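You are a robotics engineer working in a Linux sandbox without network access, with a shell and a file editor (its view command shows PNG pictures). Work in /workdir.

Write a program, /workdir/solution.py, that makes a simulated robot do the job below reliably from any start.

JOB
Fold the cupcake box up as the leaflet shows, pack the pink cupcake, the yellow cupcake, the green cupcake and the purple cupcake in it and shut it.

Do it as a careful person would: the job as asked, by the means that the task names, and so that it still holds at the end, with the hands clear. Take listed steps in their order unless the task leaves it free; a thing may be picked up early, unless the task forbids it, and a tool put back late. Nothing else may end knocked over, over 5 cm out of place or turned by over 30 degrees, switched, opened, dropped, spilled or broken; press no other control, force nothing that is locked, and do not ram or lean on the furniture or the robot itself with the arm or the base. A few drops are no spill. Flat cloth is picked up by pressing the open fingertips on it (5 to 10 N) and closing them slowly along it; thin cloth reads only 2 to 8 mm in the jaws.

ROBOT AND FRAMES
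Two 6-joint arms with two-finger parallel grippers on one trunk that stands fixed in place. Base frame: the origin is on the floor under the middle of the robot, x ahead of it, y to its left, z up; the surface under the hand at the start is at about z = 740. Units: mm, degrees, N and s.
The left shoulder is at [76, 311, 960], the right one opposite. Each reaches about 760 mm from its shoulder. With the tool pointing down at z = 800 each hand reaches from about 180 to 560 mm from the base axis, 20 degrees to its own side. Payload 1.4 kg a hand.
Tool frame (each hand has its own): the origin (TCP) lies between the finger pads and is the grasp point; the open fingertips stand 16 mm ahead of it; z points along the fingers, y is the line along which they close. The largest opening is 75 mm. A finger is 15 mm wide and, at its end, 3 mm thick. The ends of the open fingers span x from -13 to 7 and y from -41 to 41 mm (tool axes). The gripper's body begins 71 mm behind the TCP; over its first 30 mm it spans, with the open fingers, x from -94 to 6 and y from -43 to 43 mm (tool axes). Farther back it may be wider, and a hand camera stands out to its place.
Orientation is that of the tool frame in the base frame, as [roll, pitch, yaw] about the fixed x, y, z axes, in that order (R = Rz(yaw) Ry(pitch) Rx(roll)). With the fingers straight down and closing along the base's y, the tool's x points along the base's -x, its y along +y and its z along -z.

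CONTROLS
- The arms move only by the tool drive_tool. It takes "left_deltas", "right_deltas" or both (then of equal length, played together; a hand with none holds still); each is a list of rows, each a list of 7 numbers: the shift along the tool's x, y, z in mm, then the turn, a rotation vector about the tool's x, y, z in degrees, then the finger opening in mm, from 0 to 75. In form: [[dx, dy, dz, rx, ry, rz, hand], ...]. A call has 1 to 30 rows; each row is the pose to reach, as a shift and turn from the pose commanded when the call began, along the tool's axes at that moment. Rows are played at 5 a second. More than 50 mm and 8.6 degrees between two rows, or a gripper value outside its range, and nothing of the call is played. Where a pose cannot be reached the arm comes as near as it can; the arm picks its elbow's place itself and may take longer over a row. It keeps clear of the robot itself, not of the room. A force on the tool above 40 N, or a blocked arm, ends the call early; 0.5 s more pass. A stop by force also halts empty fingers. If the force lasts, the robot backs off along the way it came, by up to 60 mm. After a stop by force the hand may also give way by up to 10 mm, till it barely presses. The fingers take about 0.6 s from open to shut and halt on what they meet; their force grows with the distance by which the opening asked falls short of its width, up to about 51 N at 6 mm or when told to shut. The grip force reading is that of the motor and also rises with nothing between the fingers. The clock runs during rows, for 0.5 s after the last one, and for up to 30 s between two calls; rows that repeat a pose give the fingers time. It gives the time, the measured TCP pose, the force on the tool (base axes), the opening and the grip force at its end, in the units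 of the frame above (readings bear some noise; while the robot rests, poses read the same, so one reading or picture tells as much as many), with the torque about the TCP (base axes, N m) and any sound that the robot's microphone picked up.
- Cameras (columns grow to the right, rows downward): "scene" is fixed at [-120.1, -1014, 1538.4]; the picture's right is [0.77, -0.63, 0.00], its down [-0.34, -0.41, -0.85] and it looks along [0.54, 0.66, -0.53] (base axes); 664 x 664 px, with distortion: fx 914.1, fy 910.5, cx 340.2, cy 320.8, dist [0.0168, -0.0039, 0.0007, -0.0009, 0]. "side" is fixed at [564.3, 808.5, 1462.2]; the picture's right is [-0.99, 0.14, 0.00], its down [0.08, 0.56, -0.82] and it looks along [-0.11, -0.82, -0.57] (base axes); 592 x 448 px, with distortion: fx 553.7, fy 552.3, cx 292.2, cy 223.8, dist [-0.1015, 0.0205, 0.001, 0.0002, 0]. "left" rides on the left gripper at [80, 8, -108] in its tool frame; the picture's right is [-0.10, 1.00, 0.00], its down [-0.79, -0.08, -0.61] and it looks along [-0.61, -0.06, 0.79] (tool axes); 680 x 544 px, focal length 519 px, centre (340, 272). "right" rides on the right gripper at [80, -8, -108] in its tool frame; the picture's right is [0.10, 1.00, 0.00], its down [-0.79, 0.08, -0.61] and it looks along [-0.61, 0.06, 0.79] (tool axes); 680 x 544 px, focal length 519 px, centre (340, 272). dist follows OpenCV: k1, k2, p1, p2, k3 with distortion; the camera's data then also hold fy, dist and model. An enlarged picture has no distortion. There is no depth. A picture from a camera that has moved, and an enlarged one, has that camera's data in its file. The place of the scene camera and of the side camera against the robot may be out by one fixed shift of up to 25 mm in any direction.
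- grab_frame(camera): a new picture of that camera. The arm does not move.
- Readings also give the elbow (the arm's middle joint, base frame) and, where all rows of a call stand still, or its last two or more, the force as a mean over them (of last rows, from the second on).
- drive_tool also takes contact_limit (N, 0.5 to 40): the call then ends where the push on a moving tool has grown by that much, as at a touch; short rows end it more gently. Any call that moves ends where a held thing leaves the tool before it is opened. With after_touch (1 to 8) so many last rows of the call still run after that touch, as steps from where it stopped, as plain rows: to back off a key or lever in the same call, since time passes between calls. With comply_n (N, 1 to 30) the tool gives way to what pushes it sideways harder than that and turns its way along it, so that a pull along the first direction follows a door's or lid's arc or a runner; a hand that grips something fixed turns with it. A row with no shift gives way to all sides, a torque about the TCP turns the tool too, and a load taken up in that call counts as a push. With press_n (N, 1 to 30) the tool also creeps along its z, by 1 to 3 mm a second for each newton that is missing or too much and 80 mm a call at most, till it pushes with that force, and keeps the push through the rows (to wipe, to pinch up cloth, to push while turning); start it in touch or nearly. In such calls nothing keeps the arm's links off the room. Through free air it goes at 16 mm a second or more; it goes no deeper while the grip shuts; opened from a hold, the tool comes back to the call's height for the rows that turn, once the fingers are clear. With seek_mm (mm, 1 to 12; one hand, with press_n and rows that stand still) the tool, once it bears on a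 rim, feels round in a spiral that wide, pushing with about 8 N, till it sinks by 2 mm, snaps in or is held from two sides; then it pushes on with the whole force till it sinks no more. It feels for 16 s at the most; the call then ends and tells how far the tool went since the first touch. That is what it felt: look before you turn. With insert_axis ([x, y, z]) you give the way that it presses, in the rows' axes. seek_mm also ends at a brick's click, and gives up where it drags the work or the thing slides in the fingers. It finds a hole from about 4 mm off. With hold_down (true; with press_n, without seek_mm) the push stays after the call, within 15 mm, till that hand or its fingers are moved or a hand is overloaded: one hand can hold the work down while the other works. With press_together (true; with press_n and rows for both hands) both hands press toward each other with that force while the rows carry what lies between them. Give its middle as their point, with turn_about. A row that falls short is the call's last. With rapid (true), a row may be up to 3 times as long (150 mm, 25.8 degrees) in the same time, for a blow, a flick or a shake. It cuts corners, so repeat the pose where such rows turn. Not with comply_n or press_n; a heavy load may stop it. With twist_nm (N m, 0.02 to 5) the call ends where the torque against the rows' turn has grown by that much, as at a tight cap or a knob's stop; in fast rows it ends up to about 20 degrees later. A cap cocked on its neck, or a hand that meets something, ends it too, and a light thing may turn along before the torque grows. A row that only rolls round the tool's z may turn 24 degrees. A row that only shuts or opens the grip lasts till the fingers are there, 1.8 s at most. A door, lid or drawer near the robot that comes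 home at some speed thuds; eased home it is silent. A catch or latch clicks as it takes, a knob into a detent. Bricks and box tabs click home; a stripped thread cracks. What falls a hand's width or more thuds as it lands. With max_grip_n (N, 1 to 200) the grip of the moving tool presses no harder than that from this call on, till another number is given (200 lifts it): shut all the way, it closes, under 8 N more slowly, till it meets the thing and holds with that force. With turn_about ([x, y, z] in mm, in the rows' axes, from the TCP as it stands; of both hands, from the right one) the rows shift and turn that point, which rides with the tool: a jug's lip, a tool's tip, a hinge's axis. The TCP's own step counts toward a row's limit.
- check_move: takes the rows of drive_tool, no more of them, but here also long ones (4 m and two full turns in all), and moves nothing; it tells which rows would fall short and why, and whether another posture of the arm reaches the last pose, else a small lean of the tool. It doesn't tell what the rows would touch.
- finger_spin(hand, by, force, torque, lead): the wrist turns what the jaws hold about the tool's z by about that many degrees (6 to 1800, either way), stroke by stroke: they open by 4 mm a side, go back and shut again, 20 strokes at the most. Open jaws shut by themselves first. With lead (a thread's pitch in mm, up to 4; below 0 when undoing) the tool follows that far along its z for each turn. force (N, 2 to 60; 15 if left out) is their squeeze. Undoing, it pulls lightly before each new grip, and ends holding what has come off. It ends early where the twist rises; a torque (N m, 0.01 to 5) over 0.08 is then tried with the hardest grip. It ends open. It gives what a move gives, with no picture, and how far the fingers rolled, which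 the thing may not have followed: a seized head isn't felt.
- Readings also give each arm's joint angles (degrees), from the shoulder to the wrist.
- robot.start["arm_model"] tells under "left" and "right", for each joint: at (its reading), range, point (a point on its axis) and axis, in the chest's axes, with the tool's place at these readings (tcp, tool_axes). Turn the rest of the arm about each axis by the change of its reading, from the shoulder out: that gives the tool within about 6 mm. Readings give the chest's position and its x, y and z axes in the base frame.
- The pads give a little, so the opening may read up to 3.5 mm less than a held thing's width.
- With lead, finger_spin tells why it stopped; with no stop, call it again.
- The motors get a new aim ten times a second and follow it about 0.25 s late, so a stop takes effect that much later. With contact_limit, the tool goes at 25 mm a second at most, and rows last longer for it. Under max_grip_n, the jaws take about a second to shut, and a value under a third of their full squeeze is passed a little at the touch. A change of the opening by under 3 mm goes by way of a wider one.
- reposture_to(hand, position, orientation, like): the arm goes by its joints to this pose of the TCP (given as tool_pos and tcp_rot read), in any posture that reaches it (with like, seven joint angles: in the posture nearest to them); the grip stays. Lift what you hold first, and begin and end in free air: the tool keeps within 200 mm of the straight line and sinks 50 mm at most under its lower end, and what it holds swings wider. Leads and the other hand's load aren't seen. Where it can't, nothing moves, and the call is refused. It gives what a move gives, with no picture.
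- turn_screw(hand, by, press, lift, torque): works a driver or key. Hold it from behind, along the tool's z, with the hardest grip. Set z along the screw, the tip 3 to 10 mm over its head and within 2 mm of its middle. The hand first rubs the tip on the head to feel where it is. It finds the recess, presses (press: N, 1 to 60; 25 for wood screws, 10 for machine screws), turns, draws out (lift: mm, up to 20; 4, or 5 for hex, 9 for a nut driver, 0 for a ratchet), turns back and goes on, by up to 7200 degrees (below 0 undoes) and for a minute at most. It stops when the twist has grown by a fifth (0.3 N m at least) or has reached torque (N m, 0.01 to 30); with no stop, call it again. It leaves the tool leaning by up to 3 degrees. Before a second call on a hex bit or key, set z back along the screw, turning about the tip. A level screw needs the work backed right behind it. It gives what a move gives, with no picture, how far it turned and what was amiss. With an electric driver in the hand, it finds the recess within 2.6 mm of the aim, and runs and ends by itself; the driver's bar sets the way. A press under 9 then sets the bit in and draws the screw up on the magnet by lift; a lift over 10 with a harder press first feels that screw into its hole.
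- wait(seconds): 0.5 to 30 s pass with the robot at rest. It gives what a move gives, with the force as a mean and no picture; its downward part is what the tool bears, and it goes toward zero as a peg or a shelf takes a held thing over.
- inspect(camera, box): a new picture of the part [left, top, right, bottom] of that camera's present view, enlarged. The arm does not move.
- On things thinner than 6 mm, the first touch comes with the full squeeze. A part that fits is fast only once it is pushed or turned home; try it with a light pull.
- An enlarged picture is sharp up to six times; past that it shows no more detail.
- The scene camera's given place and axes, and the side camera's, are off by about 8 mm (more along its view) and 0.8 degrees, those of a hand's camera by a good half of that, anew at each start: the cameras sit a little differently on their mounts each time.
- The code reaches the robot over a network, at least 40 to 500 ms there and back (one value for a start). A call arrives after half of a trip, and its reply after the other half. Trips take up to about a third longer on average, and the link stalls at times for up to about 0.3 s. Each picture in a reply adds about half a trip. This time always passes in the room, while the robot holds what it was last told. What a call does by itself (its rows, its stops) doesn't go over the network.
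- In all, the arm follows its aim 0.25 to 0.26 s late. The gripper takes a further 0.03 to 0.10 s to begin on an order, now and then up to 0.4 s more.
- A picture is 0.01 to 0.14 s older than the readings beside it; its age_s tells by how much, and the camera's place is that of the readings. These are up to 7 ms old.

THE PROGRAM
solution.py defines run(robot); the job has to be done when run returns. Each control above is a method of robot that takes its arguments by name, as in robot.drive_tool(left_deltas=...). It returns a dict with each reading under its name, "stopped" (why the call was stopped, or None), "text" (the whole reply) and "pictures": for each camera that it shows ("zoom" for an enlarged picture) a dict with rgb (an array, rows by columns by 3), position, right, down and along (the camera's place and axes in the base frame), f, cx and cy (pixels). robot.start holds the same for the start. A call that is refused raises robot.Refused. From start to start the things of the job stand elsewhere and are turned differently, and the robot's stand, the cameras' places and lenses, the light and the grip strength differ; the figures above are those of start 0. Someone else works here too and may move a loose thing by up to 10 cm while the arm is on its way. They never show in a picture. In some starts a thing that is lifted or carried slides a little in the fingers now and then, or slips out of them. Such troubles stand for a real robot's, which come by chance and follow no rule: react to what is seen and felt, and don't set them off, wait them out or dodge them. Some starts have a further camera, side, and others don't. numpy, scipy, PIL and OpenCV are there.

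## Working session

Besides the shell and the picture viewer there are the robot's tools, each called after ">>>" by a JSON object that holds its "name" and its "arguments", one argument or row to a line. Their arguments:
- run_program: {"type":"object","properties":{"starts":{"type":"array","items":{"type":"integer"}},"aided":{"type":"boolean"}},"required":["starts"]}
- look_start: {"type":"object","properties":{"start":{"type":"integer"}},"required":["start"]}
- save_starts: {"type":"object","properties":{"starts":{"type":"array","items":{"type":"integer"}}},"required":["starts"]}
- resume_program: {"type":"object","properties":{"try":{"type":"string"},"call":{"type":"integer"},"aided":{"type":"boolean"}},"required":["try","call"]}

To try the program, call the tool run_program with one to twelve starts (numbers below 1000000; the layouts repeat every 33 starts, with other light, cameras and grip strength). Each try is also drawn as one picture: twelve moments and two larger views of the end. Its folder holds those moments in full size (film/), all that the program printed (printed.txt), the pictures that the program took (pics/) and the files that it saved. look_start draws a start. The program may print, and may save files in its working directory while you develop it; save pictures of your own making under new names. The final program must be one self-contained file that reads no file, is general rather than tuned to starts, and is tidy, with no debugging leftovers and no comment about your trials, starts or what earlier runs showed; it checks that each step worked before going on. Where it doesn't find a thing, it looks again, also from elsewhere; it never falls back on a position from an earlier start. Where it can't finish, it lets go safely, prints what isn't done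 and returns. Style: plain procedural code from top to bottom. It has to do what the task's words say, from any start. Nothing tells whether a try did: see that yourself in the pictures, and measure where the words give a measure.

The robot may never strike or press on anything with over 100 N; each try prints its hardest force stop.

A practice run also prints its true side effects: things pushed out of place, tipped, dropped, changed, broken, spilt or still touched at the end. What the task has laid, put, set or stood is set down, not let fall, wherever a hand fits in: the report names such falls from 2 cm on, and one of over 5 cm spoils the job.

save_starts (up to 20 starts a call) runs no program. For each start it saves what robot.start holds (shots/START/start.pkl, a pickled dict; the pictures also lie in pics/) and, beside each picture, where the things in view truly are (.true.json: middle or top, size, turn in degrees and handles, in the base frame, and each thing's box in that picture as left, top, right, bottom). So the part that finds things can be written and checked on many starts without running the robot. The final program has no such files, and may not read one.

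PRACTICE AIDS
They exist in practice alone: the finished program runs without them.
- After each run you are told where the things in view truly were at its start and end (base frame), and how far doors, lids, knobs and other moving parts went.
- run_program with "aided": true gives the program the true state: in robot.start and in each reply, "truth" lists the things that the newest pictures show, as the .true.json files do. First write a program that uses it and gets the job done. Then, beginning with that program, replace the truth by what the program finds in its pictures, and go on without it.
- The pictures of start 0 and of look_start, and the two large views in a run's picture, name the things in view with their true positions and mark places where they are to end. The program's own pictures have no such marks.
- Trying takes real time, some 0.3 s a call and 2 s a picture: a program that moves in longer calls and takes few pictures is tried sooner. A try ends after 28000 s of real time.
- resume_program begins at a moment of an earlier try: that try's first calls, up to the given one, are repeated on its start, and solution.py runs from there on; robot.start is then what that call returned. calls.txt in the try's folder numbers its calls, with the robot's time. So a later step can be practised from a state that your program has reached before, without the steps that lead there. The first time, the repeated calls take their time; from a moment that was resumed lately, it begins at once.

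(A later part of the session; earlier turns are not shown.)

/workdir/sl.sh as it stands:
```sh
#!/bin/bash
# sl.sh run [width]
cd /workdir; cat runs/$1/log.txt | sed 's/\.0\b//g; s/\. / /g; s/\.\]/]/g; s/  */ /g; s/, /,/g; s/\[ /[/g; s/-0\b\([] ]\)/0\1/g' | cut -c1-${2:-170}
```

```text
truly, parts that move: cupcake box right side turns from 90 (shut) to 0 (open) degrees: -0 at the start, -0 to 100.9 on the way, 54.1 at the end; cupcake box right front ear turns from 90 (shut) to 0 (open) degrees: -0 at the start, -0 to 0.2 on the way, 0.2 at the end; cupcake box front wall turns from 90 (shut) to 0 (open) degrees: -0 at the start, -0.6 to 1.8 on the way, -0 at the end; cupcake box wall top turns from 90 (shut) to 0 (open) degrees: -0 at the start, -0.1 to -0 on the way, -0 at the end; cupcake box inner wall turns from 90 (shut) to 0 (open) degrees: 0 at the start, 0 to 0.1 on the way, 0.1 at the end; cupcake box right back ear turns from 90 (shut) to 0 (open) degrees: 0 at the start, -1.1 to 0.2 on the way, -1.1 at the end; cupcake box back wall turns from 90 (shut) to 0 (open) degrees: -0 at the start, -0.3 to 14.8 on the way, 0 at the end; cupcake box left side turns from 90 (shut) to 0 (open) degrees: -0 at the start, -0 to 6.5 on the way, 0.8 at the end
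Trying again: the box cannot be moved that way
Trying again: the box cannot be moved that way
Trying again: the box cannot be moved that way
Trying again: the box cannot be moved that way
Trying again: the box cannot be moved that way
Trying again: the box cannot be moved that way
Trying again: the box cannot be moved that way
Trying again: the box cannot be moved that way
Trying again: the box cannot be moved that way
Trying again: the box cannot be moved that way
Trying again: the box cannot be moved that way
Trying again: the box cannot be moved that way
Trying again: the box cannot be moved that way
Trying again: the box cannot be moved that way
Trying again: the box cannot be moved that way
Trying again: the box cannot be moved that way
Trying again: the box cannot be moved that way
Trying again: the box cannot be moved that way
Trying again: the box cannot be moved that way
Trying again: the box cannot be moved that way

start 17: the program ran to its end; ended at 2475 s after 872 calls; force stops 0; side effects: none; picture: runs/094_start17/film.png
truly, at the start (base frame, mm): cupcake box middle [514.0, -206.0, 741.0], turned 180.0 degrees; pink cupcake middle [394.0, 130.0, 761.0], turned -137.0 degrees; cupcake box inside top [514.0, -207.0, 743.0], turned 180.0 degrees; yellow cupcake middle [497.0, 181.0, 761.0], turned 14.0 degrees; green cupcake middle [556.0, 54.0, 761.0], turned 51.0 degrees; purple cupcake middle [664.0, 95.0, 761.0], turned 141.0 degrees; cupcake box right side middle [411.0, -205.0, 741.0], turned to -0.0 degrees (shut 90.0, open 0.0); cupcake box right front ear middle [412.0, -97.0, 741.0], turned to -0.0 degrees (shut 90.0, open 0.0); cupcake box right back ear middle [411.0, -312.0, 741.0], turned to 0.0 degrees (shut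 90.0, open 0.0); cupcake box front wall middle [515.0, -97.0, 741.0], turned to -0.0 degrees (shut 90.0, open 0.0); cupcake box wall top middle [515.0, -68.0, 741.0], turned to -0.0 degrees (shut 90.0, open 0.0); cupcake box back wall middle [514.0, -314.0, 741.0], turned to -0.0 degrees (shut 90.0, open 0.0); cupcake box inner wall middle [516.0, -38.0, 741.0], turned to -0.0 degrees (shut 90.0, open 0.0); cupcake box right lid wing middle [420.0, -420.0, 741.0], turned to 0.0 degrees (shut 90.0, open 0.0); cupcake box left side middle [618.0, -207.0, 741.0], turned to -0.0 degrees (shut 90.0, open 0.0); cupcake box left front ear middle [618.0, -99.0, 741.0], turned to -0.0 degrees (shut 90.0, open 0.0)
truly, at the end (base frame, mm): cupcake box middle [409.0, -74.0, 741.0], turned 166.0 degrees; pink cupcake middle [435.0, -119.0, 764.0], turned -154.0 degrees; cupcake box inside top [409.0, -76.0, 743.0], turned 166.0 degrees; yellow cupcake middle [371.0, -100.0, 764.0], turned 16.0 degrees; green cupcake middle [451.0, -53.0, 764.0], turned 81.0 degrees; purple cupcake middle [387.0, -41.0, 764.0], turned 112.0 degrees; cupcake box right back ear middle [345.0, -139.0, 767.0], turned to 89.5 degrees (shut 90.0, open 0.0); cupcake box back wall middle [389.0, -155.0, 768.0], turned to 87.7 degrees (shut 90.0, open 0.0); cupcake box left back ear middle [435.0, -162.0, 767.0], turned to 89.5 degrees (shut 90.0, open 0.0); cupcake box lid middle [407.0, -81.0, 794.0], turned to 92.6 degrees (shut 90.0, open 0.0); cupcake box right lid wing middle [340.0, -61.0, 774.0], turned to 94.4 degrees (shut 90.0, open 0.0); cupcake box right side middle [335.0, -56.0, 768.0], turned to 91.4 degrees (shut 90.0, open 0.0)
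truly, parts that move: cupcake box right side turns from 90 (shut) to 0 (open) degrees: -0 at the start, -0.1 to 147.8 on the way, 91.4 at the end; cupcake box right front ear turns from 90 (shut) to 0 (open) degrees: -0 at the start, -27.2 to 153.6 on the way, 89.6 at the end; cupcake box right back ear turns from 90 (shut) to 0 (open) degrees: 0 at the start, -27.5 to 149.3 on the way, 89.5 at the end; cupcake box front wall turns from 90 (shut) to 0 (open) degrees: -0 at the start, -2.1 to 90.2 on the way, 89.5 at the end; cupcake box wall top turns from 90 (shut) to 0 (open) degrees: -0 at the start, -0.2 to 97.3 on the way, 93.1 at the end; cupcake box back wall turns from 90 (shut) to 0 (open) degrees: -0 at the start, -0 to 90.5 on the way, 87.7 at the end; cupcake box inner wall turns from 90 (shut) to 0 (open) degrees: -0 at the start, -0.1 to 103.8 on the way, 86.2 at the end; cupcake box right lid wing turns from 90 (shut) to 0 (open) degrees: 0 at the start, -0.1 to 159.2 on the way, 94.4 at the end

start 19: the program ran to its end; ended at 2626 s after 948 calls; force stops 0; side effects: none; picture: runs/094_start19/film.png
truly, at the start (base frame, mm): cupcake box middle [367.0, -119.0, 741.0], turned -167.0 degrees; pink cupcake middle [401.0, 106.0, 761.0], turned -45.0 degrees; cupcake box inside top [367.0, -121.0, 743.0], turned -167.0 degrees; yellow cupcake middle [296.0, 183.0, 761.0], turned -137.0 degrees; green cupcake middle [505.0, 77.0, 761.0], turned -40.0 degrees; purple cupcake middle [370.0, 189.0, 761.0], turned -112.0 degrees; cupcake box right side middle [266.0, -142.0, 741.0], turned to -0.0 degrees (shut 90.0, open 0.0); cupcake box right front ear middle [243.0, -37.0, 741.0], turned to -0.0 degrees (shut 90.0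, open 0.0); cupcake box right back ear middle [290.0, -247.0, 741.0], turned to 0.0 degrees (shut 90.0, open 0.0); cupcake box inner wall middle [330.0, 44.0, 741.0], turned to -0.0 degrees (shut 90.0, open 0.0); cupcake box front wall middle [343.0, -14.0, 741.0], turned to -0.0 degrees (shut 90.0, open 0.0); cupcake box back wall middle [391.0, -225.0, 741.0], turned to -0.0 degrees (shut 90.0, open 0.0); cupcake box wall top middle [336.0, 16.0, 741.0], turned to -0.0 degrees (shut 90.0, open 0.0); cupcake box left side middle [467.0, -96.0, 741.0], turned to -0.0 degrees (shut 90.0, open 0.0); cupcake box left front ear middle [443.0, 9.0, 741.0], turned to -0.0 degrees (shut 90.0, open 0.0); cupcake box left back ear middle [491.0, -201.0, 741.0], turned to 0.0 degrees (shut 90.0, open 0.0)
truly, at the end (base frame, mm): cupcake box middle [348.0, 39.0, 741.0], turned -166.0 degrees; pink cupcake middle [391.0, 8.0, 764.0], turned -76.0 degrees; cupcake box inside top [349.0, 37.0, 743.0], turned -166.0 degrees; yellow cupcake middle [329.0, -5.0, 764.0], turned -128.0 degrees; green cupcake middle [373.0, 71.0, 764.0], turned 129.0 degrees; purple cupcake middle [311.0, 58.0, 764.0], turned 97.0 degrees; cupcake box wall top middle [329.0, 115.0, 794.0], turned to 93.0 degrees (shut 90.0, open 0.0); cupcake box right back ear middle [322.0, -49.0, 767.0], turned to 89.5 degrees (shut 90.0, open 0.0); cupcake box right front ear middle [284.0, 104.0, 767.0], turned to 89.6 degrees (shut 90.0, open 0.0); cupcake box front wall middle [328.0, 118.0, 768.0], turned to 89.5 degrees (shut 90.0, open 0.0); cupcake box inner wall middle [330.0, 112.0, 768.0], turned to 86.7 degrees (shut 90.0, open 0.0); cupcake box lid flap middle [331.0, 107.0, 767.0], turned to 84.9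 degrees (shut 90.0, open 0.0); cupcake box back wall middle [368.0, -41.0, 768.0], turned to 87.8 degrees (shut 90.0, open 0.0); cupcake box left front ear middle [374.0, 126.0, 767.0], turned to 89.6 degrees (shut 90.0, open 0.0); cupcake box left back ear middle [412.0, -26.0, 767.0], turned to 89.5 degrees (shut 90.0, open 0.0); cupcake box lid middle [350.0, 32.0, 792.0], turned to 94.3 degrees (shut 90.0, open 0.0)
truly, parts that move: cupcake box right side turns from 90 (shut) to 0 (open) degrees: -0 at the start, -0.1 to 146.9 on the way, 91.3 at the end; cupcake box right front ear turns from 90 (shut) to 0 (open) degrees: -0 at the start, -24.6 to 152 on the way, 89.6 at the end; cupcake box right back ear turns from 90 (shut) to 0 (open) degrees: 0 at the start, -24.9 to 153 on the way, 89.5 at the end; cupcake box inner wall turns from 90 (shut) to 0 (open) degrees: -0 at the start, -0.1 to 104.8 on the way, 86.7 at the end; cupcake box front wall turns from 90 (shut) to 0 (open) degrees: -0 at the start, -3.8 to 90.5 on the way, 89.5 at the end; cupcake box back wall turns from 90 (shut) to 0 (open) degrees: -0 at the start, -2.4 to 90.5 on the way, 87.8 at the end; cupcake box wall top turns from 90 (shut) to 0 (open) degrees: -0 at the start, -0.2 to 96.9 on the way, 93 at the end; cupcake box left side turns from 90 (shut) to 0 (open) degrees: -0 at the start, -0.1 to 159.9 on the way, 91.4 at the end

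start 34: the program ran to its end; ended at 2200 s after 772 calls; force stops 0; side effects: none; picture: runs/094_start34/film.png
truly, at the start (base frame, mm): cupcake box middle [524.0, -277.0, 741.0], turned 143.0 degrees; pink cupcake middle [457.0, -34.0, 761.0], turned -40.0 degrees; cupcake box inside top [523.0, -279.0, 743.0], turned 143.0 degrees; yellow cupcake middle [528.0, -52.0, 761.0], turned -82.0 degrees; green cupcake middle [622.0, 226.0, 761.0], turned 130.0 degrees; purple cupcake middle [637.0, 50.0, 761.0], turned 148.0 degrees; cupcake box right back ear middle [377.0, -302.0, 741.0], turned to 0.0 degrees (shut 90.0, open 0.0); cupcake box right side middle [441.0, -215.0, 741.0], turned to -0.0 degrees (shut 90.0, open 0.0); cupcake box right lid wing middle [321.0, -393.0, 741.0], turned to 0.0 degrees (shut 90.0, open 0.0); cupcake box back wall middle [459.0, -364.0, 741.0], turned to -0.0 degrees (shut 90.0, open 0.0); cupcake box right front ear middle [506.0, -130.0, 741.0], turned to -0.0 degrees (shut 90.0, open 0.0); cupcake box lid middle [397.0, -446.0, 741.0], turned to 0.0 degrees (shut 90.0, open 0.0); cupcake box front wall middle [589.0, -191.0, 741.0], turned to -0.0 degrees (shut 90.0, open 0.0); cupcake box lid flap middle [338.0, -525.0, 741.0], turned to 0.0 degrees (shut 90.0, open 0.0); cupcake box left back ear middle [542.0, -425.0, 741.0], turned to 0.0 degrees (shut 90.0, open 0.0); cupcake box wall top middle [607.0, -167.0, 741.0], turned to -0.0 degrees (shut 90.0, open 0.0)
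truly, at the end (base frame, mm): cupcake box middle [433.0, -143.0, 742.0], turned 178.0 degrees; pink cupcake middle [345.0, 230.0, 761.0], turned -40.0 degrees; cupcake box inside top [433.0, -145.0, 743.0], turned 178.0 degrees; yellow cupcake middle [420.0, 231.0, 761.0], turned -81.0 degrees; green cupcake middle [588.0, 237.0, 761.0], turned 100.0 degrees; purple cupcake middle [503.0, 249.0, 761.0], turned 149.0 degrees; cupcake box right lid wing middle [334.0, -355.0, 742.0], turned to 0.7 degrees (shut 90.0, open 0.0); cupcake box right back ear middle [384.0, -221.0, 768.0], turned to 88.7 degrees (shut 90.0, open 0.0); cupcake box lid middle [427.0, -354.0, 741.0], turned to 0.1 degrees (shut 90.0, open 0.0); cupcake box lid flap middle [424.0, -453.0, 742.0], turned to 0.3 degrees (shut 90.0, open 0.0); cupcake box back wall middle [430.0, -251.0, 742.0], turned to -0.1 degrees (shut 90.0, open 0.0); cupcake box left back ear middle [478.0, -225.0, 768.0], turned to 86.5 degrees (shut 90.0, open 0.0); cupcake box right side middle [357.0, -141.0, 768.0], turned to 90.4 degrees (shut 90.0, open 0.0); cupcake box left lid wing middle [519.0, -361.0, 742.0], turned to 0.8 degrees (shut 90.0, open 0.0)
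truly, parts that move: cupcake box right back ear turns from 90 (shut) to 0 (open) degrees: 0 at the start, -40.5 to 151.4 on the way, 88.7 at the end; cupcake box right side turns from 90 (shut) to 0 (open) degrees: -0 at the start, -0 to 151.7 on the way, 90.4 at the end; cupcake box right lid wing turns from 90 (shut) to 0 (open) degrees: 0 at the start, 0 to 1.4 on the way, 0.7 at the end; cupcake box back wall turns from 90 (shut) to 0 (open) degrees: -0 at the start, -2.1 to 13.4 on the way, -0.1 at the end; cupcake box right front ear turns from 90 (shut) to 0 (open) degrees: -0 at the start, -40.1 to 153.1 on the way, 89.6 at the end; cupcake box lid turns from 90 (shut) to 0 (open) degrees: 0 at the start, -0.5 to 0.7 on the way, 0.1 at the end; cupcake box front wall turns from 90 (shut) to 0 (open) degrees: -0 at the start, -3 to 90.5 on the way, 89.7 at the end; cupcake box lid flap turns from 90 (shut) to 0 (open) degrees: 0 at the start, -0.4 to 0.5 on the way, 0.3 at the end
Trying again: there is no room to work on the box
Trying again: there is no room to work on the box
Trying again: there is no room to work on the box
Trying again: the box does not go where it should
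Trying again: the box does not go where it should

start 49: the program ran to its end; ended at 2364 s after 1004 calls; force stops 2, the hardest at 40 N; side effects: none; picture: runs/094_start49/film.png
truly, at the start (base frame, mm): cupcake box middle [340.0, -202.0, 741.0], turned -57.0 degrees; pink cupcake middle [680.0, 144.0, 761.0], turned 165.0 degrees; cupcake box inside top [341.0, -201.0, 743.0], turned -57.0 degrees; yellow cupcake middle [366.0, 39.0, 761.0], turned 138.0 degrees; green cupcake middle [558.0, 85.0, 761.0], turned -34.0 degrees; purple cupcake middle [708.0, 2.0, 761.0], turned 148.0 degrees; cupcake box right side middle [397.0, -288.0, 741.0], turned to -0.0 degrees (shut 90.0, open 0.0); cupcake box front wall middle [250.0, -261.0, 741.0], turned to -0.0 degrees (shut 90.0, open 0.0); cupcake box left side middle [283.0, -116.0, 741.0], turned to -0.0 degrees (shut 90.0, open 0.0); cupcake box back wall middle [430.0, -142.0, 741.0], turned to -0.0 degrees (shut 90.0, open 0.0); cupcake box wall top middle [225.0, -278.0, 741.0], turned to -0.0 degrees (shut 90.0, open 0.0); cupcake box right front ear middle [307.0, -347.0, 741.0], turned to -0.0 degrees (shut 90.0, open 0.0); cupcake box right back ear middle [487.0, -228.0, 741.0], turned to 0.0 degrees (shut 90.0, open 0.0); cupcake box left front ear middle [194.0, -175.0, 741.0], turned to -0.0 degrees (shut 90.0, open 0.0); cupcake box inner wall middle [200.0, -294.0, 741.0], turned to -0.0 degrees (shut 90.0, open 0.0); cupcake box left back ear middle [373.0, -56.0, 741.0], turned to 0.0 degrees (shut 90.0, open 0.0)
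truly, at the end (base frame, mm): cupcake box middle [415.0, 48.0, 741.0], turned 149.0 degrees; pink cupcake middle [424.0, 0.0, 764.0], turned 105.0 degrees; cupcake box inside top [414.0, 46.0, 743.0], turned 149.0 degrees; yellow cupcake middle [372.0, 33.0, 764.0], turned -165.0 degrees; green cupcake middle [452.0, 53.0, 764.0], turned -64.0 degrees; purple cupcake middle [752.0, 17.0, 761.0], turned 149.0 degrees; cupcake box lid flap middle [301.0, -143.0, 911.0], turned to 46.5 degrees (shut 90.0, open 0.0); cupcake box right lid wing middle [272.0, -54.0, 848.0], turned to 93.3 degrees (shut 90.0, open 0.0); cupcake box wall top middle [456.0, 115.0, 795.0], turned to 89.0 degrees (shut 90.0, open 0.0); cupcake box lid middle [326.0, -101.0, 832.0], turned to 9.2 degrees (shut 90.0, open 0.0); cupcake box right front ear middle [416.0, 139.0, 767.0], turned to 89.6 degrees (shut 90.0, open 0.0); cupcake box right side middle [350.0, 87.0, 768.0], turned to 91.3 degrees (shut 90.0, open 0.0); cupcake box left lid wing middle [393.0, -126.0, 848.0], turned to 96.2 degrees (shut 90.0, open 0.0); cupcake box front wall middle [457.0, 118.0, 768.0], turned to 89.5 degrees (shut 90.0, open 0.0); cupcake box inner wall middle [454.0, 112.0, 768.0], turned to 90.3 degrees (shut 90.0, open 0.0); cupcake box right back ear middle [335.0, 5.0, 767.0], turned to 90.0 degrees (shut 90.0, open 0.0)
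truly, parts that move: cupcake box right side turns from 90 (shut) to 0 (open) degrees: -0 at the start, -0 to 150 on the way, 91.3 at the end; cupcake box front wall turns from 90 (shut) to 0 (open) degrees: -0 at the start, -3.9 to 90.4 on the way, 89.5 at the end; cupcake box left side turns from 90 (shut) to 0 (open) degrees: -0 at the start, -0.1 to 149.2 on the way, 91.3 at the end; cupcake box back wall turns from 90 (shut) to 0 (open) degrees: -0 at the start, -0.5 to 40.9 on the way, 39.2 at the end; cupcake box wall top turns from 90 (shut) to 0 (open) degrees: -0 at the start, -0.2 to 97.1 on the way, 89 at the end; cupcake box right front ear turns from 90 (shut) to 0 (open) degrees: -0 at the start, -33.9 to 152.7 on the way, 89.6 at the end; cupcake box right back ear turns from 90 (shut) to 0 (open) degrees: 0 at the start, -34.4 to 152.4 on the way, 90 at the end; cupcake box left front ear turns from 90 (shut) to 0 (open) degrees: -0 at the start, -31 to 151.2 on the way, 89.6 at the end
Trying again: the cupcake is not in the hand
Trying again: an arm was held up: stopped in row 5 (left hand): the force on the tool passed its limit at 40 N (the readings are from after the stop); the commanded pose is now the measured one
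Trying again: an arm was held up: stopped in row 5 (left hand): the force on the tool passed its limit at 40 N (the readings are from after the stop); the commanded pose is now the measured one
The purple cupcake stays where it is: it did not work in 3 tries
Trying again: an arm was held up: stopped in row 1 (left hand): the held thing left the tool; the commanded pose is now the measured one
Trying again: the purple cupcake is out of reach
Trying again: the purple cupcake is out of reach
Trying again: the purple cupcake is out of reach
Trying again: the purple cupcake is out of reach
Trying again: the purple cupcake is out of reach
Trying again: the purple cupcake is out of reach
Trying again: the purple cupcake is out of reach

start 35: the program ran to its end; ended at 2279 s after 886 calls; force stops 0; side effects: none; picture: runs/094_start35/film.png
truly, at the start (base frame, mm): cupcake box middle [401.0, -193.0, 741.0], turned 148.0 degrees; pink cupcake middle [380.0, 91.0, 761.0], turned -113.0 degrees; cupcake box inside top [400.0, -195.0, 743.0], turned 148.0 degrees; yellow cupcake middle [308.0, 167.0, 761.0], turned 30.0 degrees; green cupcake middle [492.0, 58.0, 761.0], turned -20.0 degrees; purple cupcake middle [455.0, 141.0, 761.0], turned -132.0 degrees; cupcake box right side middle [313.0, -138.0, 741.0], turned to -0.0 degrees (shut 90.0, open 0.0); cupcake box back wall middle [343.0, -285.0, 741.0], turned to -0.0 degrees (shut 90.0, open 0.0); cupcake box right back ear middle [256.0, -229.0, 741.0], turned to 0.0 degrees (shut 90.0, open 0.0); cupcake box front wall middle [458.0, -102.0, 741.0], turned to -0.0 degrees (shut 90.0, open 0.0); cupcake box right front ear middle [371.0, -47.0, 741.0], turned to -0.0 degrees (shut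 90.0, open 0.0); cupcake box left side middle [488.0, -248.0, 741.0], turned to -0.0 degrees (shut 90.0, open 0.0); cupcake box wall top middle [474.0, -76.0, 741.0], turned to -0.0 degrees (shut 90.0, open 0.0); cupcake box left back ear middle [430.0, -339.0, 741.0], turned to 0.0 degrees (shut 90.0, open 0.0); cupcake box inner wall middle [490.0, -51.0, 741.0], turned to -0.0 degrees (shut 90.0, open 0.0); cupcake box left front ear middle [545.0, -157.0, 741.0], turned to -0.0 degrees (shut 90.0, open 0.0)
truly, at the end (base frame, mm): cupcake box middle [405.0, -28.0, 741.0], turned 166.0 degrees; cupcake box inside top [405.0, -30.0, 743.0], turned 166.0 degrees; yellow cupcake middle [368.0, -54.0, 764.0], turned 70.0 degrees; green cupcake middle [444.0, -7.0, 764.0], turned -139.0 degrees; cupcake box right back ear middle [342.0, -93.0, 767.0], turned to 89.5 degrees (shut 90.0, open 0.0); cupcake box back wall middle [386.0, -108.0, 768.0], turned to 87.7 degrees (shut 90.0, open 0.0); cupcake box left back ear middle [432.0, -115.0, 768.0], turned to 89.5 degrees (shut 90.0, open 0.0); cupcake box lid middle [404.0, -35.0, 793.0], turned to 93.6 degrees (shut 90.0, open 0.0); cupcake box right front ear middle [379.0, 59.0, 767.0], turned to 89.6 degrees (shut 90.0, open 0.0); cupcake box right lid wing middle [336.0, -15.0, 772.0], turned to 93.5 degrees (shut 90.0, open 0.0); cupcake box wall top middle [424.0, 48.0, 794.0], turned to 92.0 degrees (shut 90.0, open 0.0); cupcake box right side middle [332.0, -10.0, 768.0], turned to 91.4 degrees (shut 90.0, open 0.0)
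truly, parts that move: cupcake box right side turns from 90 (shut) to 0 (open) degrees: -0 at the start, -0 to 149 on the way, 91.4 at the end; cupcake box back wall turns from 90 (shut) to 0 (open) degrees: -0 at the start, -0 to 90.5 on the way, 87.7 at the end; cupcake box right back ear turns from 90 (shut) to 0 (open) degrees: 0 at the start, -30.7 to 149.7 on the way, 89.5 at the end; cupcake box front wall turns from 90 (shut) to 0 (open) degrees: -0 at the start, -5.6 to 90.2 on the way, 89.5 at the end; cupcake box right front ear turns from 90 (shut) to 0 (open) degrees: -0 at the start, -30.2 to 152.5 on the way, 89.6 at the end; cupcake box left side turns from 90 (shut) to 0 (open) degrees: -0 at the start, -0 to 161.2 on the way, 90.8 at the end; cupcake box wall top turns from 90 (shut) to 0 (open) degrees: -0 at the start, -0.3 to 97.2 on the way, 92 at the end; cupcake box left back ear turns from 90 (shut) to 0 (open) degrees: 0 at the start, -73.7 to 146.4 on the way, 89.5 at the end

start 38: the program ran to its end; ended at 2358 s after 935 calls; force stops 0; side effects: none; picture: runs/094_start38/film.png
truly, at the start (base frame, mm): cupcake box middle [370.0, -254.0, 741.0], turned 121.0 degrees; pink cupcake middle [360.0, 31.0, 761.0], turned 31.0 degrees; cupcake box inside top [368.0, -255.0, 743.0], turned 121.0 degrees; yellow cupcake middle [566.0, 182.0, 761.0], turned 70.0 degrees; green cupcake middle [521.0, 47.0, 761.0], turned -130.0 degrees; purple cupcake middle [704.0, -49.0, 761.0], turned 96.0 degrees; cupcake box right side middle [316.0, -166.0, 741.0], turned to -0.0 degrees (shut 90.0, open 0.0); cupcake box right front ear middle [408.0, -110.0, 741.0], turned to -0.0 degrees (shut 90.0, open 0.0); cupcake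 box front wall middle [462.0, -198.0, 741.0], turned to -0.0 degrees (shut 90.0, open 0.0); cupcake box right back ear middle [224.0, -222.0, 741.0], turned to 0.0 degrees (shut 90.0, open 0.0); cupcake box back wall middle [277.0, -311.0, 741.0], turned to -0.0 degrees (shut 90.0, open 0.0); cupcake box wall top middle [488.0, -182.0, 741.0], turned to -0.0 degrees (shut 90.0, open 0.0); cupcake box left side middle [424.0, -342.0, 741.0], turned to -0.0 degrees (shut 90.0, open 0.0); cupcake box inner wall middle [513.0, -167.0, 741.0], turned to -0.0 degrees (shut 90.0, open 0.0); cupcake box left front ear middle [515.0, -286.0, 741.0], turned to -0.0 degrees (shut 90.0, open 0.0); cupcake box left back ear middle [332.0, -398.0, 741.0], turned to 0.0 degrees (shut 90.0, open 0.0)
truly, at the end (base frame, mm): cupcake box middle [383.0, -111.0, 741.0], turned 178.0 degrees; pink cupcake middle [417.0, -149.0, 764.0], turned 10.0 degrees; cupcake box inside top [383.0, -113.0, 743.0], turned 178.0 degrees; yellow cupcake middle [352.0, -149.0, 764.0], turned -31.0 degrees; green cupcake middle [419.0, -83.0, 764.0], turned -133.0 degrees; purple cupcake middle [354.0, -81.0, 764.0], turned -61.0 degrees; cupcake box back wall middle [380.0, -194.0, 768.0], turned to 87.6 degrees (shut 90.0, open 0.0); cupcake box right back ear middle [334.0, -188.0, 767.0], turned to 89.5 degrees (shut 90.0, open 0.0); cupcake box left back ear middle [427.0, -192.0, 767.0], turned to 89.5 degrees (shut 90.0, open 0.0); cupcake box lid middle [383.0, -118.0, 794.0], turned to 92.4 degrees (shut 90.0, open 0.0); cupcake box right lid wing middle [314.0, -112.0, 774.0], turned to 97.8 degrees (shut 90.0, open 0.0); cupcake box left lid wing middle [453.0, -118.0, 774.0], turned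 to 95.8 degrees (shut 90.0, open 0.0); cupcake box right side middle [308.0, -108.0, 768.0], turned to 91.4 degrees (shut 90.0, open 0.0); cupcake box left side middle [459.0, -114.0, 768.0], turned to 91.3 degrees (shut 90.0, open 0.0); leaflet middle [472.0, -536.0, 873.0], turned -147.0 degrees; cupcake box wall top middle [387.0, -33.0, 794.0], turned to 92.2 degrees (shut 90.0, open 0.0)
truly, parts that move: cupcake box right side turns from 90 (shut) to 0 (open) degrees: -0 at the start, -0.1 to 148.4 on the way, 91.4 at the end; cupcake box right front ear turns from 90 (shut) to 0 (open) degrees: -0 at the start, -27.8 to 152.4 on the way, 89.6 at the end; cupcake box front wall turns from 90 (shut) to 0 (open) degrees: -0 at the start, -4.5 to 90.1 on the way, 89.5 at the end; cupcake box right back ear turns from 90 (shut) to 0 (open) degrees: 0 at the start, -28 to 152.7 on the way, 89.5 at the end; cupcake box back wall turns from 90 (shut) to 0 (open) degrees: -0 at the start, -2.1 to 90.5 on the way, 87.6 at the end; cupcake box wall top turns from 90 (shut) to 0 (open) degrees: -0 at the start, -0.2 to 97 on the way, 92.2 at the end; cupcake box left side turns from 90 (shut) to 0 (open) degrees: -0 at the start, -0.1 to 148.3 on the way, 91.3 at the end; cupcake box inner wall turns from 90 (shut) to 0 (open) degrees: -0 at the start, -0.1 to 108.4 on the way, 87 at the end
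```

```bash
cd /workdir; cat ss.sh; for s in 12 13 15 34 49; do echo "=== $s"; tail -4 runs/094_start$s/log.txt | cut -c1-260; done; tail -5 runs/094_start13/printed.txt; tail -3 runs/094_start13/calls.txt
```

```text
#!/bin/bash
# short log: ss.sh run from-mark
cd /workdir; ./sl.sh $1 400 | sed -n "/MARK ${2:-1}/,\$p" | python3 -c "
import sys,re
skip=False
for l in sys.stdin:
    l=l.rstrip()
    if l.startswith(' place'): skip='[[' in l; print(' >'+l.split('->')[1].rsplit(' ',1)[0],end=''); continue
    if l.startswith('=='): print(); print(l[3:].replace('_task','').replace(chr(39),''),end=''); pend=[]; continue
    if l.startswith(' carried'): pend=[]; print(' c'+l[8:].split(' for')[0],end=''); continue
    if l.startswith(('TROUBLE','FAILED','MARK')): print(' !'+l[:70],end=''); continue
    m=re.findall(r'\b[a-zA-Z]+=-?\d+',l)
    if l.startswith(' felt'): print(l,end='')
    if m and l.startswith(('work','left','look','alone','over','tuck','press')): print(' '+l[0]+l[3]+':'+','.join(m),end='')
print()"
=== 12
look n47 c678 T~31(24) I~73(79)  t1714 
FAILED roll the front wall it did not work in 8 tries
end t1714 l [ 178. -367.  273.] e [-2. -2.  0.] F [ 0. -1.  1.] w75 r [151. 208. 337.] e [-1. -0. -1.] F [ 1. -0. -1.] w75 
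MARK end call 678 t1714 {'drive_tool': (455, 962), 'grab_frame': (114, 87), 'inspect': (90, 76), 'reposture_to': (6, 2), 'wait': (13, 88)} cpu 289
=== 13
take t1494 l [-78. -40.  39.] e [-2.  1.  4.] F [ 1.  0. -2.] w2 box(444,197,742,-165 t0) 
work t1498 l [-19. -37. 145.] e [-3.  3.  4.] F [-2.  1. -6.] w3 r [ 69. 228.   5.] e [ 2.  1. -1.] F [ -3.  -1. -19.] w0 box(416,190,802,-164 t53) rw=49 
left t1512 l [-74. -51.  79.] e [ 1. -0. -6.] F [-1. -1.  0.] w40 box(447,194,741,-163 t0) rw=26 
   fit q0.84 ['right wing'] moved 6
=== 15
look n36 c468 F~5(-0) T~-27(-0) I~19(0)  t1179 
FAILED fold the sides up it did not work in 22 tries
end t1179 l [200. 345. 310.] e [-1.  1. -1.] F [ 1. -1.  1.] w75 r [-213.  -20.  230.] e [ 0.  0. -1.] F [1. 0. 0.] w75 
MARK end call 468 t1179 {'drive_tool': (218, 552), 'grab_frame': (136, 132), 'inspect': (112, 133), 'wait': (2, 6)} cpu 468
=== 34
look n62 c772 I~78(104) rfe~82(90)  t2199 
FAILED roll the front wall it did not work in 8 tries
end t2199 l [ 208. -400.  366.] e [-1. -1.  2.] F [-1. -1. -1.] w74 r [117. 241. 340.] e [-0. -1. -3.] F [-0.  1.  1.] w75 
MARK end call 772 t2199 {'drive_tool': (498, 1259), 'grab_frame': (145, 119), 'inspect': (116, 125), 'wait': (13, 89)} cpu 643
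=== 49
look n79 c1004  t2363 
FAILED pack the cupcakes it did not work in 10 tries
end t2363 l [146. -88. 301.] e [-2. -2. -2.] F [-1. -0.  0.] w74 r [ 24. 324. 339.] e [1. 0. 2.] F [-1. -0. -1.] w75 
MARK end call 1004 t2363 {'drive_tool': (626, 1329), 'grab_frame': (194, 156), 'inspect': (154, 132), 'reposture_to': (6, 2), 'wait': (24, 128)} cpu 420
Trying again: an arm was held up: stopped in row 24 (right hand): the held thing left the tool; the commanded pose is now the measured one
526 1528.9 s inspect
527 1529.4 s grab_frame
528 1529.9 s grab_frame
```

```bash
cd /workdir; awk '/^MARK 3/{f=1} f' runs/094_start12/log.txt | cut -c1-230 | head -120
```

```text
MARK 3 call 450 t1134 {'drive_tool': (296, 669), 'grab_frame': (82, 68), 'inspect': (58, 54), 'reposture_to': (2, 0), 'wait': (12, 86)} cpu 173
== tilt_task ('front', 32.0) t1134
   place [ 358.  -41. -194.] -> [[360.0, -120.0, -165.0]] 59.4s
   way left [0] margin 16
near t1158 l [ 78. -33.  39.] e [-0.  1.  3.] F [ 1.  0. -0.] w40 
take t1160 l [ 74. -32.  38.] e [1. 1. 3.] F [-1.  0. -2.] w2 box(354,-33,742,167 t0) rs=92 
work t1163 l [ 75. -32.  39.] e [-2. -1.  4.] F [-0.  2.  0.] w2 box(362,-108,742,-163 t0) 
left t1164 l [ 79. -47.  80.] e [ 0.  2. -2.] F [ 1. -1.  1.] w40 box(362,-108,741,-163 t0) rs=90 
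look n33 c462  t1172 
   carried 1 [ 362. -116. -165.] for [ 360. -120. -165.]
   way right [8, 5] margin 5
hold t1189 l [ -44. -114.   -0.] e [ 1. -4. -5.] F [ -1.   3. -16.] w0 box(362,-108,742,-163 t0) 
near t1194 r [76. 37. 37.] e [-2.  2.  2.] F [ 0. -1. -1.] w40 
take t1195 r [79. 37. 36.] e [3. 2. 1.] F [-3. -2. -1.] w2 box(363,-108,742,-163 t0) rs=92 
work t1198 r [79. 15. 94.] e [3. 3. 2.] F [-3. -2.  0.] w2 l [ -43. -102.    0.] e [ 1. -4. -5.] F [ -2.   4. -16.] w0 box(359,-96,785,-163 t32) F=32 
left t1208 r [83. 59. 79.] e [ 2.  0. -3.] F [-1.  1.  0.] w40 box(366,-102,741,-163 t0) rs=90 F=15 
look n34 c481  t1218 
== roll_task () t1218
   place [ 366. -110. -165.] -> [[360.0, -120.0, -180.0]] 6.6s
   way left [0] margin 16
near t1230 l [ 78. -38.  38.] e [-0. -3.  3.] F [-1.  2. -0.] w40 
take t1232 l [ 75. -36.  39.] e [ 0. -1.  4.] F [-1.  1.  1.] w2 box(365,-104,742,-164 t0) rs=92 
work t1234 l [ 74. -38.  38.] e [-1.  1.  3.] F [-0.  1. -2.] w2 box(361,-116,742,-178 t0) 
left t1235 l [ 75. -57.  81.] e [-1.  0. -1.] F [-1.  0.  1.] w40 box(361,-116,741,-178 t0) rs=90 
look n35 c491  t1238 
   carried 1 [ 360. -124. -179.] for [ 360. -120. -180.]
   way left [2, 301] margin 13
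hold t1250 r [33. 30.  5.] e [ 2.  1. -2.] F [ -0.  -2. -16.] w0 
near t1259 l [   4. -176.   13.] e [ 1. -3.  1.] F [-1.  1.  0.] w0 
work t1264 l [  0. -62.  41.] e [-1.  3.  5.] F [ 2. -1. -3.] w61 r [33. 30.  5.] e [ 2.  1. -2.] F [  0.  -0. -15.] w0 F=88 T=75 I=12 
left t1264 l [  0. -62.  41.] e [-1.  3.  5.] F [ 2. -1. -3.] w61 
alone t1278 l [  5. -66.   6.] e [  3.  -4. -12.] F [-0.  0. -1.] w44 box(362,-115,742,-178 t0) F=82 T=19 I=109 
alone t1280 l [  3. -66.  10.] e [  5.  -4. -11.] F [ 1. -1.  0.] w42 box(357,-101,744,-178 t1) T=0 I=126 B=2 
alone t1282 l [  4. -65.  11.] e [ 3. -2. -3.] F [-1.  0.  1.] w44 box(360,-102,744,-178 t2) T=14 I=113 
alone t1286 l [  5. -76.  87.] e [ 1. -1. -5.] F [ 0. -1. -0.] w75 box(365,-132,741,-178 t0) F=49 T=20 I=70 lfe=89 
look n36 c510 F~54(49) T~53(20) I~59(70)  t1292 
== roll_task () t1292
   place [ 363. -140. -180.] -> [] 0.7s
   way left [4, 141] margin 14
hold t1303 r [  5. 172.   5.] e [ 3.  1. -2.] F [ -2.  -2. -16.] w0 box(365,-132,742,-178 t0) B=0 
near t1312 l [  1. -84.  64.] e [ 1. -2.  0.] F [-1.  1. -1.] w75 
work t1317 l [  2. -57.  39.] e [ 1.  5. 10.] F [-1.  5. -4.] w43 r [  5. 171.   5.] e [ 3.  1. -2.] F [ -3.  -2. -16.] w0 box(365,-133,741,-178 t0) F=90 T=40 I=82 lfe=91 
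left t1317 l [  2. -57.  39.] e [ 1.  5. 10.] F [-1.  5. -4.] w43 
   ODD ['stopped in row 6 (left hand): the held thing left the tool; the commanded pose is now the measured one']
TROUBLE an arm was held up: stopped in row 6 (left hand): the held thing left the tool; the commanded pose is now the measured one
state t1319 l [ -1. -70.  45.] e [0. 0. 0.] F [ 1. -2.  0.] w42 r [  0. 139.   9.] e [0. 0. 0.] F [0. 1. 1.] w0 box(366,-166,741,-179 t0) F=78 I=84 lfe=89 
anchor t1331 l [ 152. -387.  358.] e [ 0. -1. -0.] F [-0.  0. -1.] w75 box(365,-172,741,-179 t0) F=52 T=30 I=70 
anchor t1335 r [121. 134. 327.] e [-0. -1. -1.] F [-1. -1. -0.] w75 
   fit q0.89 ['right front ear', 'left front ear'] moved 40
look n37 c535 T~21(30) I~78(70)  t1349 
== roll_task () t1349
   place [ 363. -181. -180.] -> [[400.0, -80.0, -180.0]] 0.8s
   way left [0] margin 16
near t1369 l [ 80. -35.  37.] e [ 1. -3.  2.] F [-3.  3. -1.] w39 
take t1371 l [ 74. -34.  39.] e [1. 0. 4.] F [-1.  1. -2.] w2 box(363,-174,742,-179 t0) rs=92 
work t1372 l [ 73. -37.  36.] e [-2.  5.  1.] F [ 1. -1. -1.] w2 box(399,-79,742,-179 t0) 
left t1374 l [ 78. -59.  78.] e [ 2.  0. -3.] F [-2.  0.  0.] w40 box(399,-78,741,-179 t0) rs=90 
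look n38 c550 T~21(30) I~78(70)  t1386 
   carried 1 [ 400.  -87. -181.] for [ 400.  -80. -180.]
   way left [4, 116] margin 15
hold t1397 r [  2. 169.   4.] e [ 2. -1. -2.] F [ -1.  -1. -15.] w0 box(399,-79,742,-179 t0) 
near t1404 l [  2. -86.  64.] e [ 2. -2.  2.] F [ 1. -0.  0.] w75 
work t1410 l [  4. -60.  37.] e [3. 4. 7.] F [-0.  4. -3.] w45 r [  1. 169.   4.] e [ 1.  1. -2.] F [  1.  -2. -12.] w0 box(399,-81,741,-179 t0) F=82 T=-0 I=121 lfe=91 
left t1410 l [  4. -60.  37.] e [3. 4. 7.] F [-0.  4. -3.] w45 
alone t1419 l [ -0. -70.  34.] e [-3. 29. 15.] F [-1. -2. -6.] w45 box(401,-114,741,180 t0) T=2 
alone t1421 l [ -1. -69.  34.] e [-6. 26. 11.] F [-1. -1. -4.] w44 box(404,-96,741,-179 t0) T=-4 I=128 
alone t1425 l [  0. -68.  31.] e [-7. 22. 15.] F [-2. -1. -4.] w44 box(405,-91,741,-180 t0) T=10 I=118 
alone t1428 l [  5. -78.  89.] e [ 1. -1. -5.] F [-1. -1.  1.] w75 box(403,-97,741,-179 t0) F=52 T=18 I=74 
look n39 c567  t1433 
== roll_task () t1433
   place [ 403. -106. -181.] -> [[400.0, -80.0, -180.0]] 0.4s
   way left [0] margin 16
near t1448 l [ 79. -34.  38.] e [1. 0. 3.] F [ 0. -0. -1.] w40 
take t1450 l [ 74. -36.  38.] e [0. 1. 3.] F [-0.  1. -1.] w2 box(402,-99,742,-179 t0) rs=92 
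work t1451 l [ 73. -36.  37.] e [-3.  6.  2.] F [ 1. -3. -0.] w2 box(399,-79,742,-179 t0) 
left t1453 l [ 76. -61.  79.] e [-0. -1. -3.] F [-1.  0.  1.] w40 box(399,-79,741,-179 t0) rs=90 
look n40 c577 T~22(18)  t1456 
   carried 1 [ 400.  -88. -181.] for [ 400.  -80. -180.]
   way left [4, 115] margin 15
hold t1468 r [ -0. 172.   4.] e [-0.  1. -2.] F [ -2.  -2. -14.] w0 box(399,-79,742,-179 t0) 
near t1475 l [  1. -85.  62.] e [ 1. -0.  1.] F [-1.  0.  0.] w75 
work t1481 l [  3. -59.  38.] e [2. 5. 8.] F [-1.  5. -2.] w42 r [  1. 171.   4.] e [-0.  2. -2.] F [ -0.  -2. -15.] w0 box(400,-81,741,-179 t0) F=90 T=34 I=89 
left t1481 l [  3. -59.  38.] e [2. 5. 8.] F [-1.  5. -2.] w42 
alone t1491 l [ -0. -74.  40.] e [-6. 31. 20.] F [-1. -1. -7.] w42 box(403,-121,741,180 t0) F=81 T=24 I=104 lfe=89 lbe=86 
alone t1493 l [  1. -81.  27.] e [-2. 13.  5.] F [-0. -1. -4.] w8 box(400,-96,746,-180 t3) F=91 T=57 I=123 
alone t1496 l [  1. -80.  27.] e [-3. 12. 11.] F [-1.  1. -3.] w9 box(401,-94,744,-180 t2) T=60 I=119 
alone t1500 l [  4. -74.  88.] e [ 1. -1. -6.] F [-0. -1.  0.] w74 box(401,-94,741,180 t0) F=52 T=24 I=74 
look n41 c594 T~29(24)  t1504 
== roll_task () t1504
   place [ 401. -103. -182.] -> [[400.0, -80.0, -180.0]] 0.9s
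   way left [0] margin 16
near t1520 l [ 79. -35.  36.] e [ 1. -1.  1.] F [-0.  0. -0.] w40 
take t1521 l [ 73. -37.  37.] e [ 1. -2.  2.] F [-1.  1. -2.] w2 box(398,-95,742,180 t0) rs=92 
work t1523 l [ 73. -37.  36.] e [-3.  5.  1.] F [-1. -1. -2.] w2 box(400,-80,742,-179 t1) 
left t1524 l [ 79. -60.  79.] e [ 1. -0. -3.] F [ 0. -1.  1.] w40 box(400,-79,741,-179 t0) rs=90 
look n42 c604 T~29(24) I~70(74)  t1527 
   carried 1 [ 400.  -88. -181.] for [ 400.  -80. -180.]
   way left [4, 115] margin 15
hold t1538 r [  2. 169.   3.] e [ 2. -2. -2.] F [ -2.  -1. -16.] w0 box(399,-79,742,-179 t0) 
near t1546 l [  0. -86.  62.] e [ 1. -2.  1.] F [-1.  0. -0.] w75 
work t1552 l [  3. -58.  37.] e [3. 5. 7.] F [-1.  5. -4.] w42 r [  3. 169.   3.] e [ 2. -1. -2.] F [ -0.  -1. -17.] w0 box(400,-80,741,-179 t0) rfe=91 F=90 T=35 I=90 lfe=91 
left t1552 l [  3. -58.  37.] e [3. 5. 7.] F [-1.  5. -4.] w42 
alone t1561 l [  6. -66.   6.] e [ 10.   3. -14.] F [-1. -0. -1.] w42 box(394,-86,741,180 t0) rfe=89 rbe=85 F=85 I=102 lfe=89 
alone t1563 l [  6. -79.  10.] e [  9.  -5. -12.] F [ 0. -1.  1.] w8 box(395,-76,745,-180 t0) F=91 T=57 I=122 
alone t1567 l [  7. -78.   8.] e [ 6. -4. -7.] F [0. 0. 1.] w9 box(399,-76,743,180 t1) T=60 I=120 
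alone t1570 l [  7. -72.  88.] e [ 2. -1. -5.] F [ 0.  0. -0.] w75 box(402,-92,741,179 t0) F=52 T=24 I=75 
look n43 c621 F~47(52) T~32(24)  t1575 
== roll_task () t1575
   place [ 401. -101. -182.] -> [[400.0, -80.0, -180.0]] 0.3s
   way left [0] margin 16
near t1586 l [ 80. -34.  37.] e [ 2. -1.  2.] F [-0. -0. -1.] w40 
take t1587 l [ 74. -35.  37.] e [ 1. -0.  2.] F [-0.  1. -2.] w2 box(399,-93,742,179 t0) rs=92 
work t1589 l [ 73. -37.  36.] e [-3.  4.  1.] F [-1. -0. -2.] w2 box(399,-78,742,-179 t0) 
left t1590 l [ 77. -60.  77.] e [ 1. -1. -4.] F [ 0. -1. -0.] w40 box(399,-78,741,-179 t0) rs=90 
look n44 c631 F~48(52) T~32(24) I~71(75)  t1593 
   carried 1 [ 400.  -87. -181.] for [ 400.  -80. -180.]
   way left [4, 113] margin 15
hold t1605 r [  2. 170.   3.] e [ 1. -0. -2.] F [ -2.  -1. -17.] w0 box(399,-78,742,-179 t0) 
near t1612 l [  1. -87.  61.] e [ 1. -1.  1.] F [-0. -0.  0.] w75 
work t1618 l [  5. -58.  38.] e [4. 4. 8.] F [-4.  9. -5.] w42 r [ -1. 171.   3.] e [ 1.  0. -2.] F [ -1.  -1. -15.] w0 box(399,-78,741,-180 t0) rfe=91 F=90 T=34 I=89 lfe=91 
```

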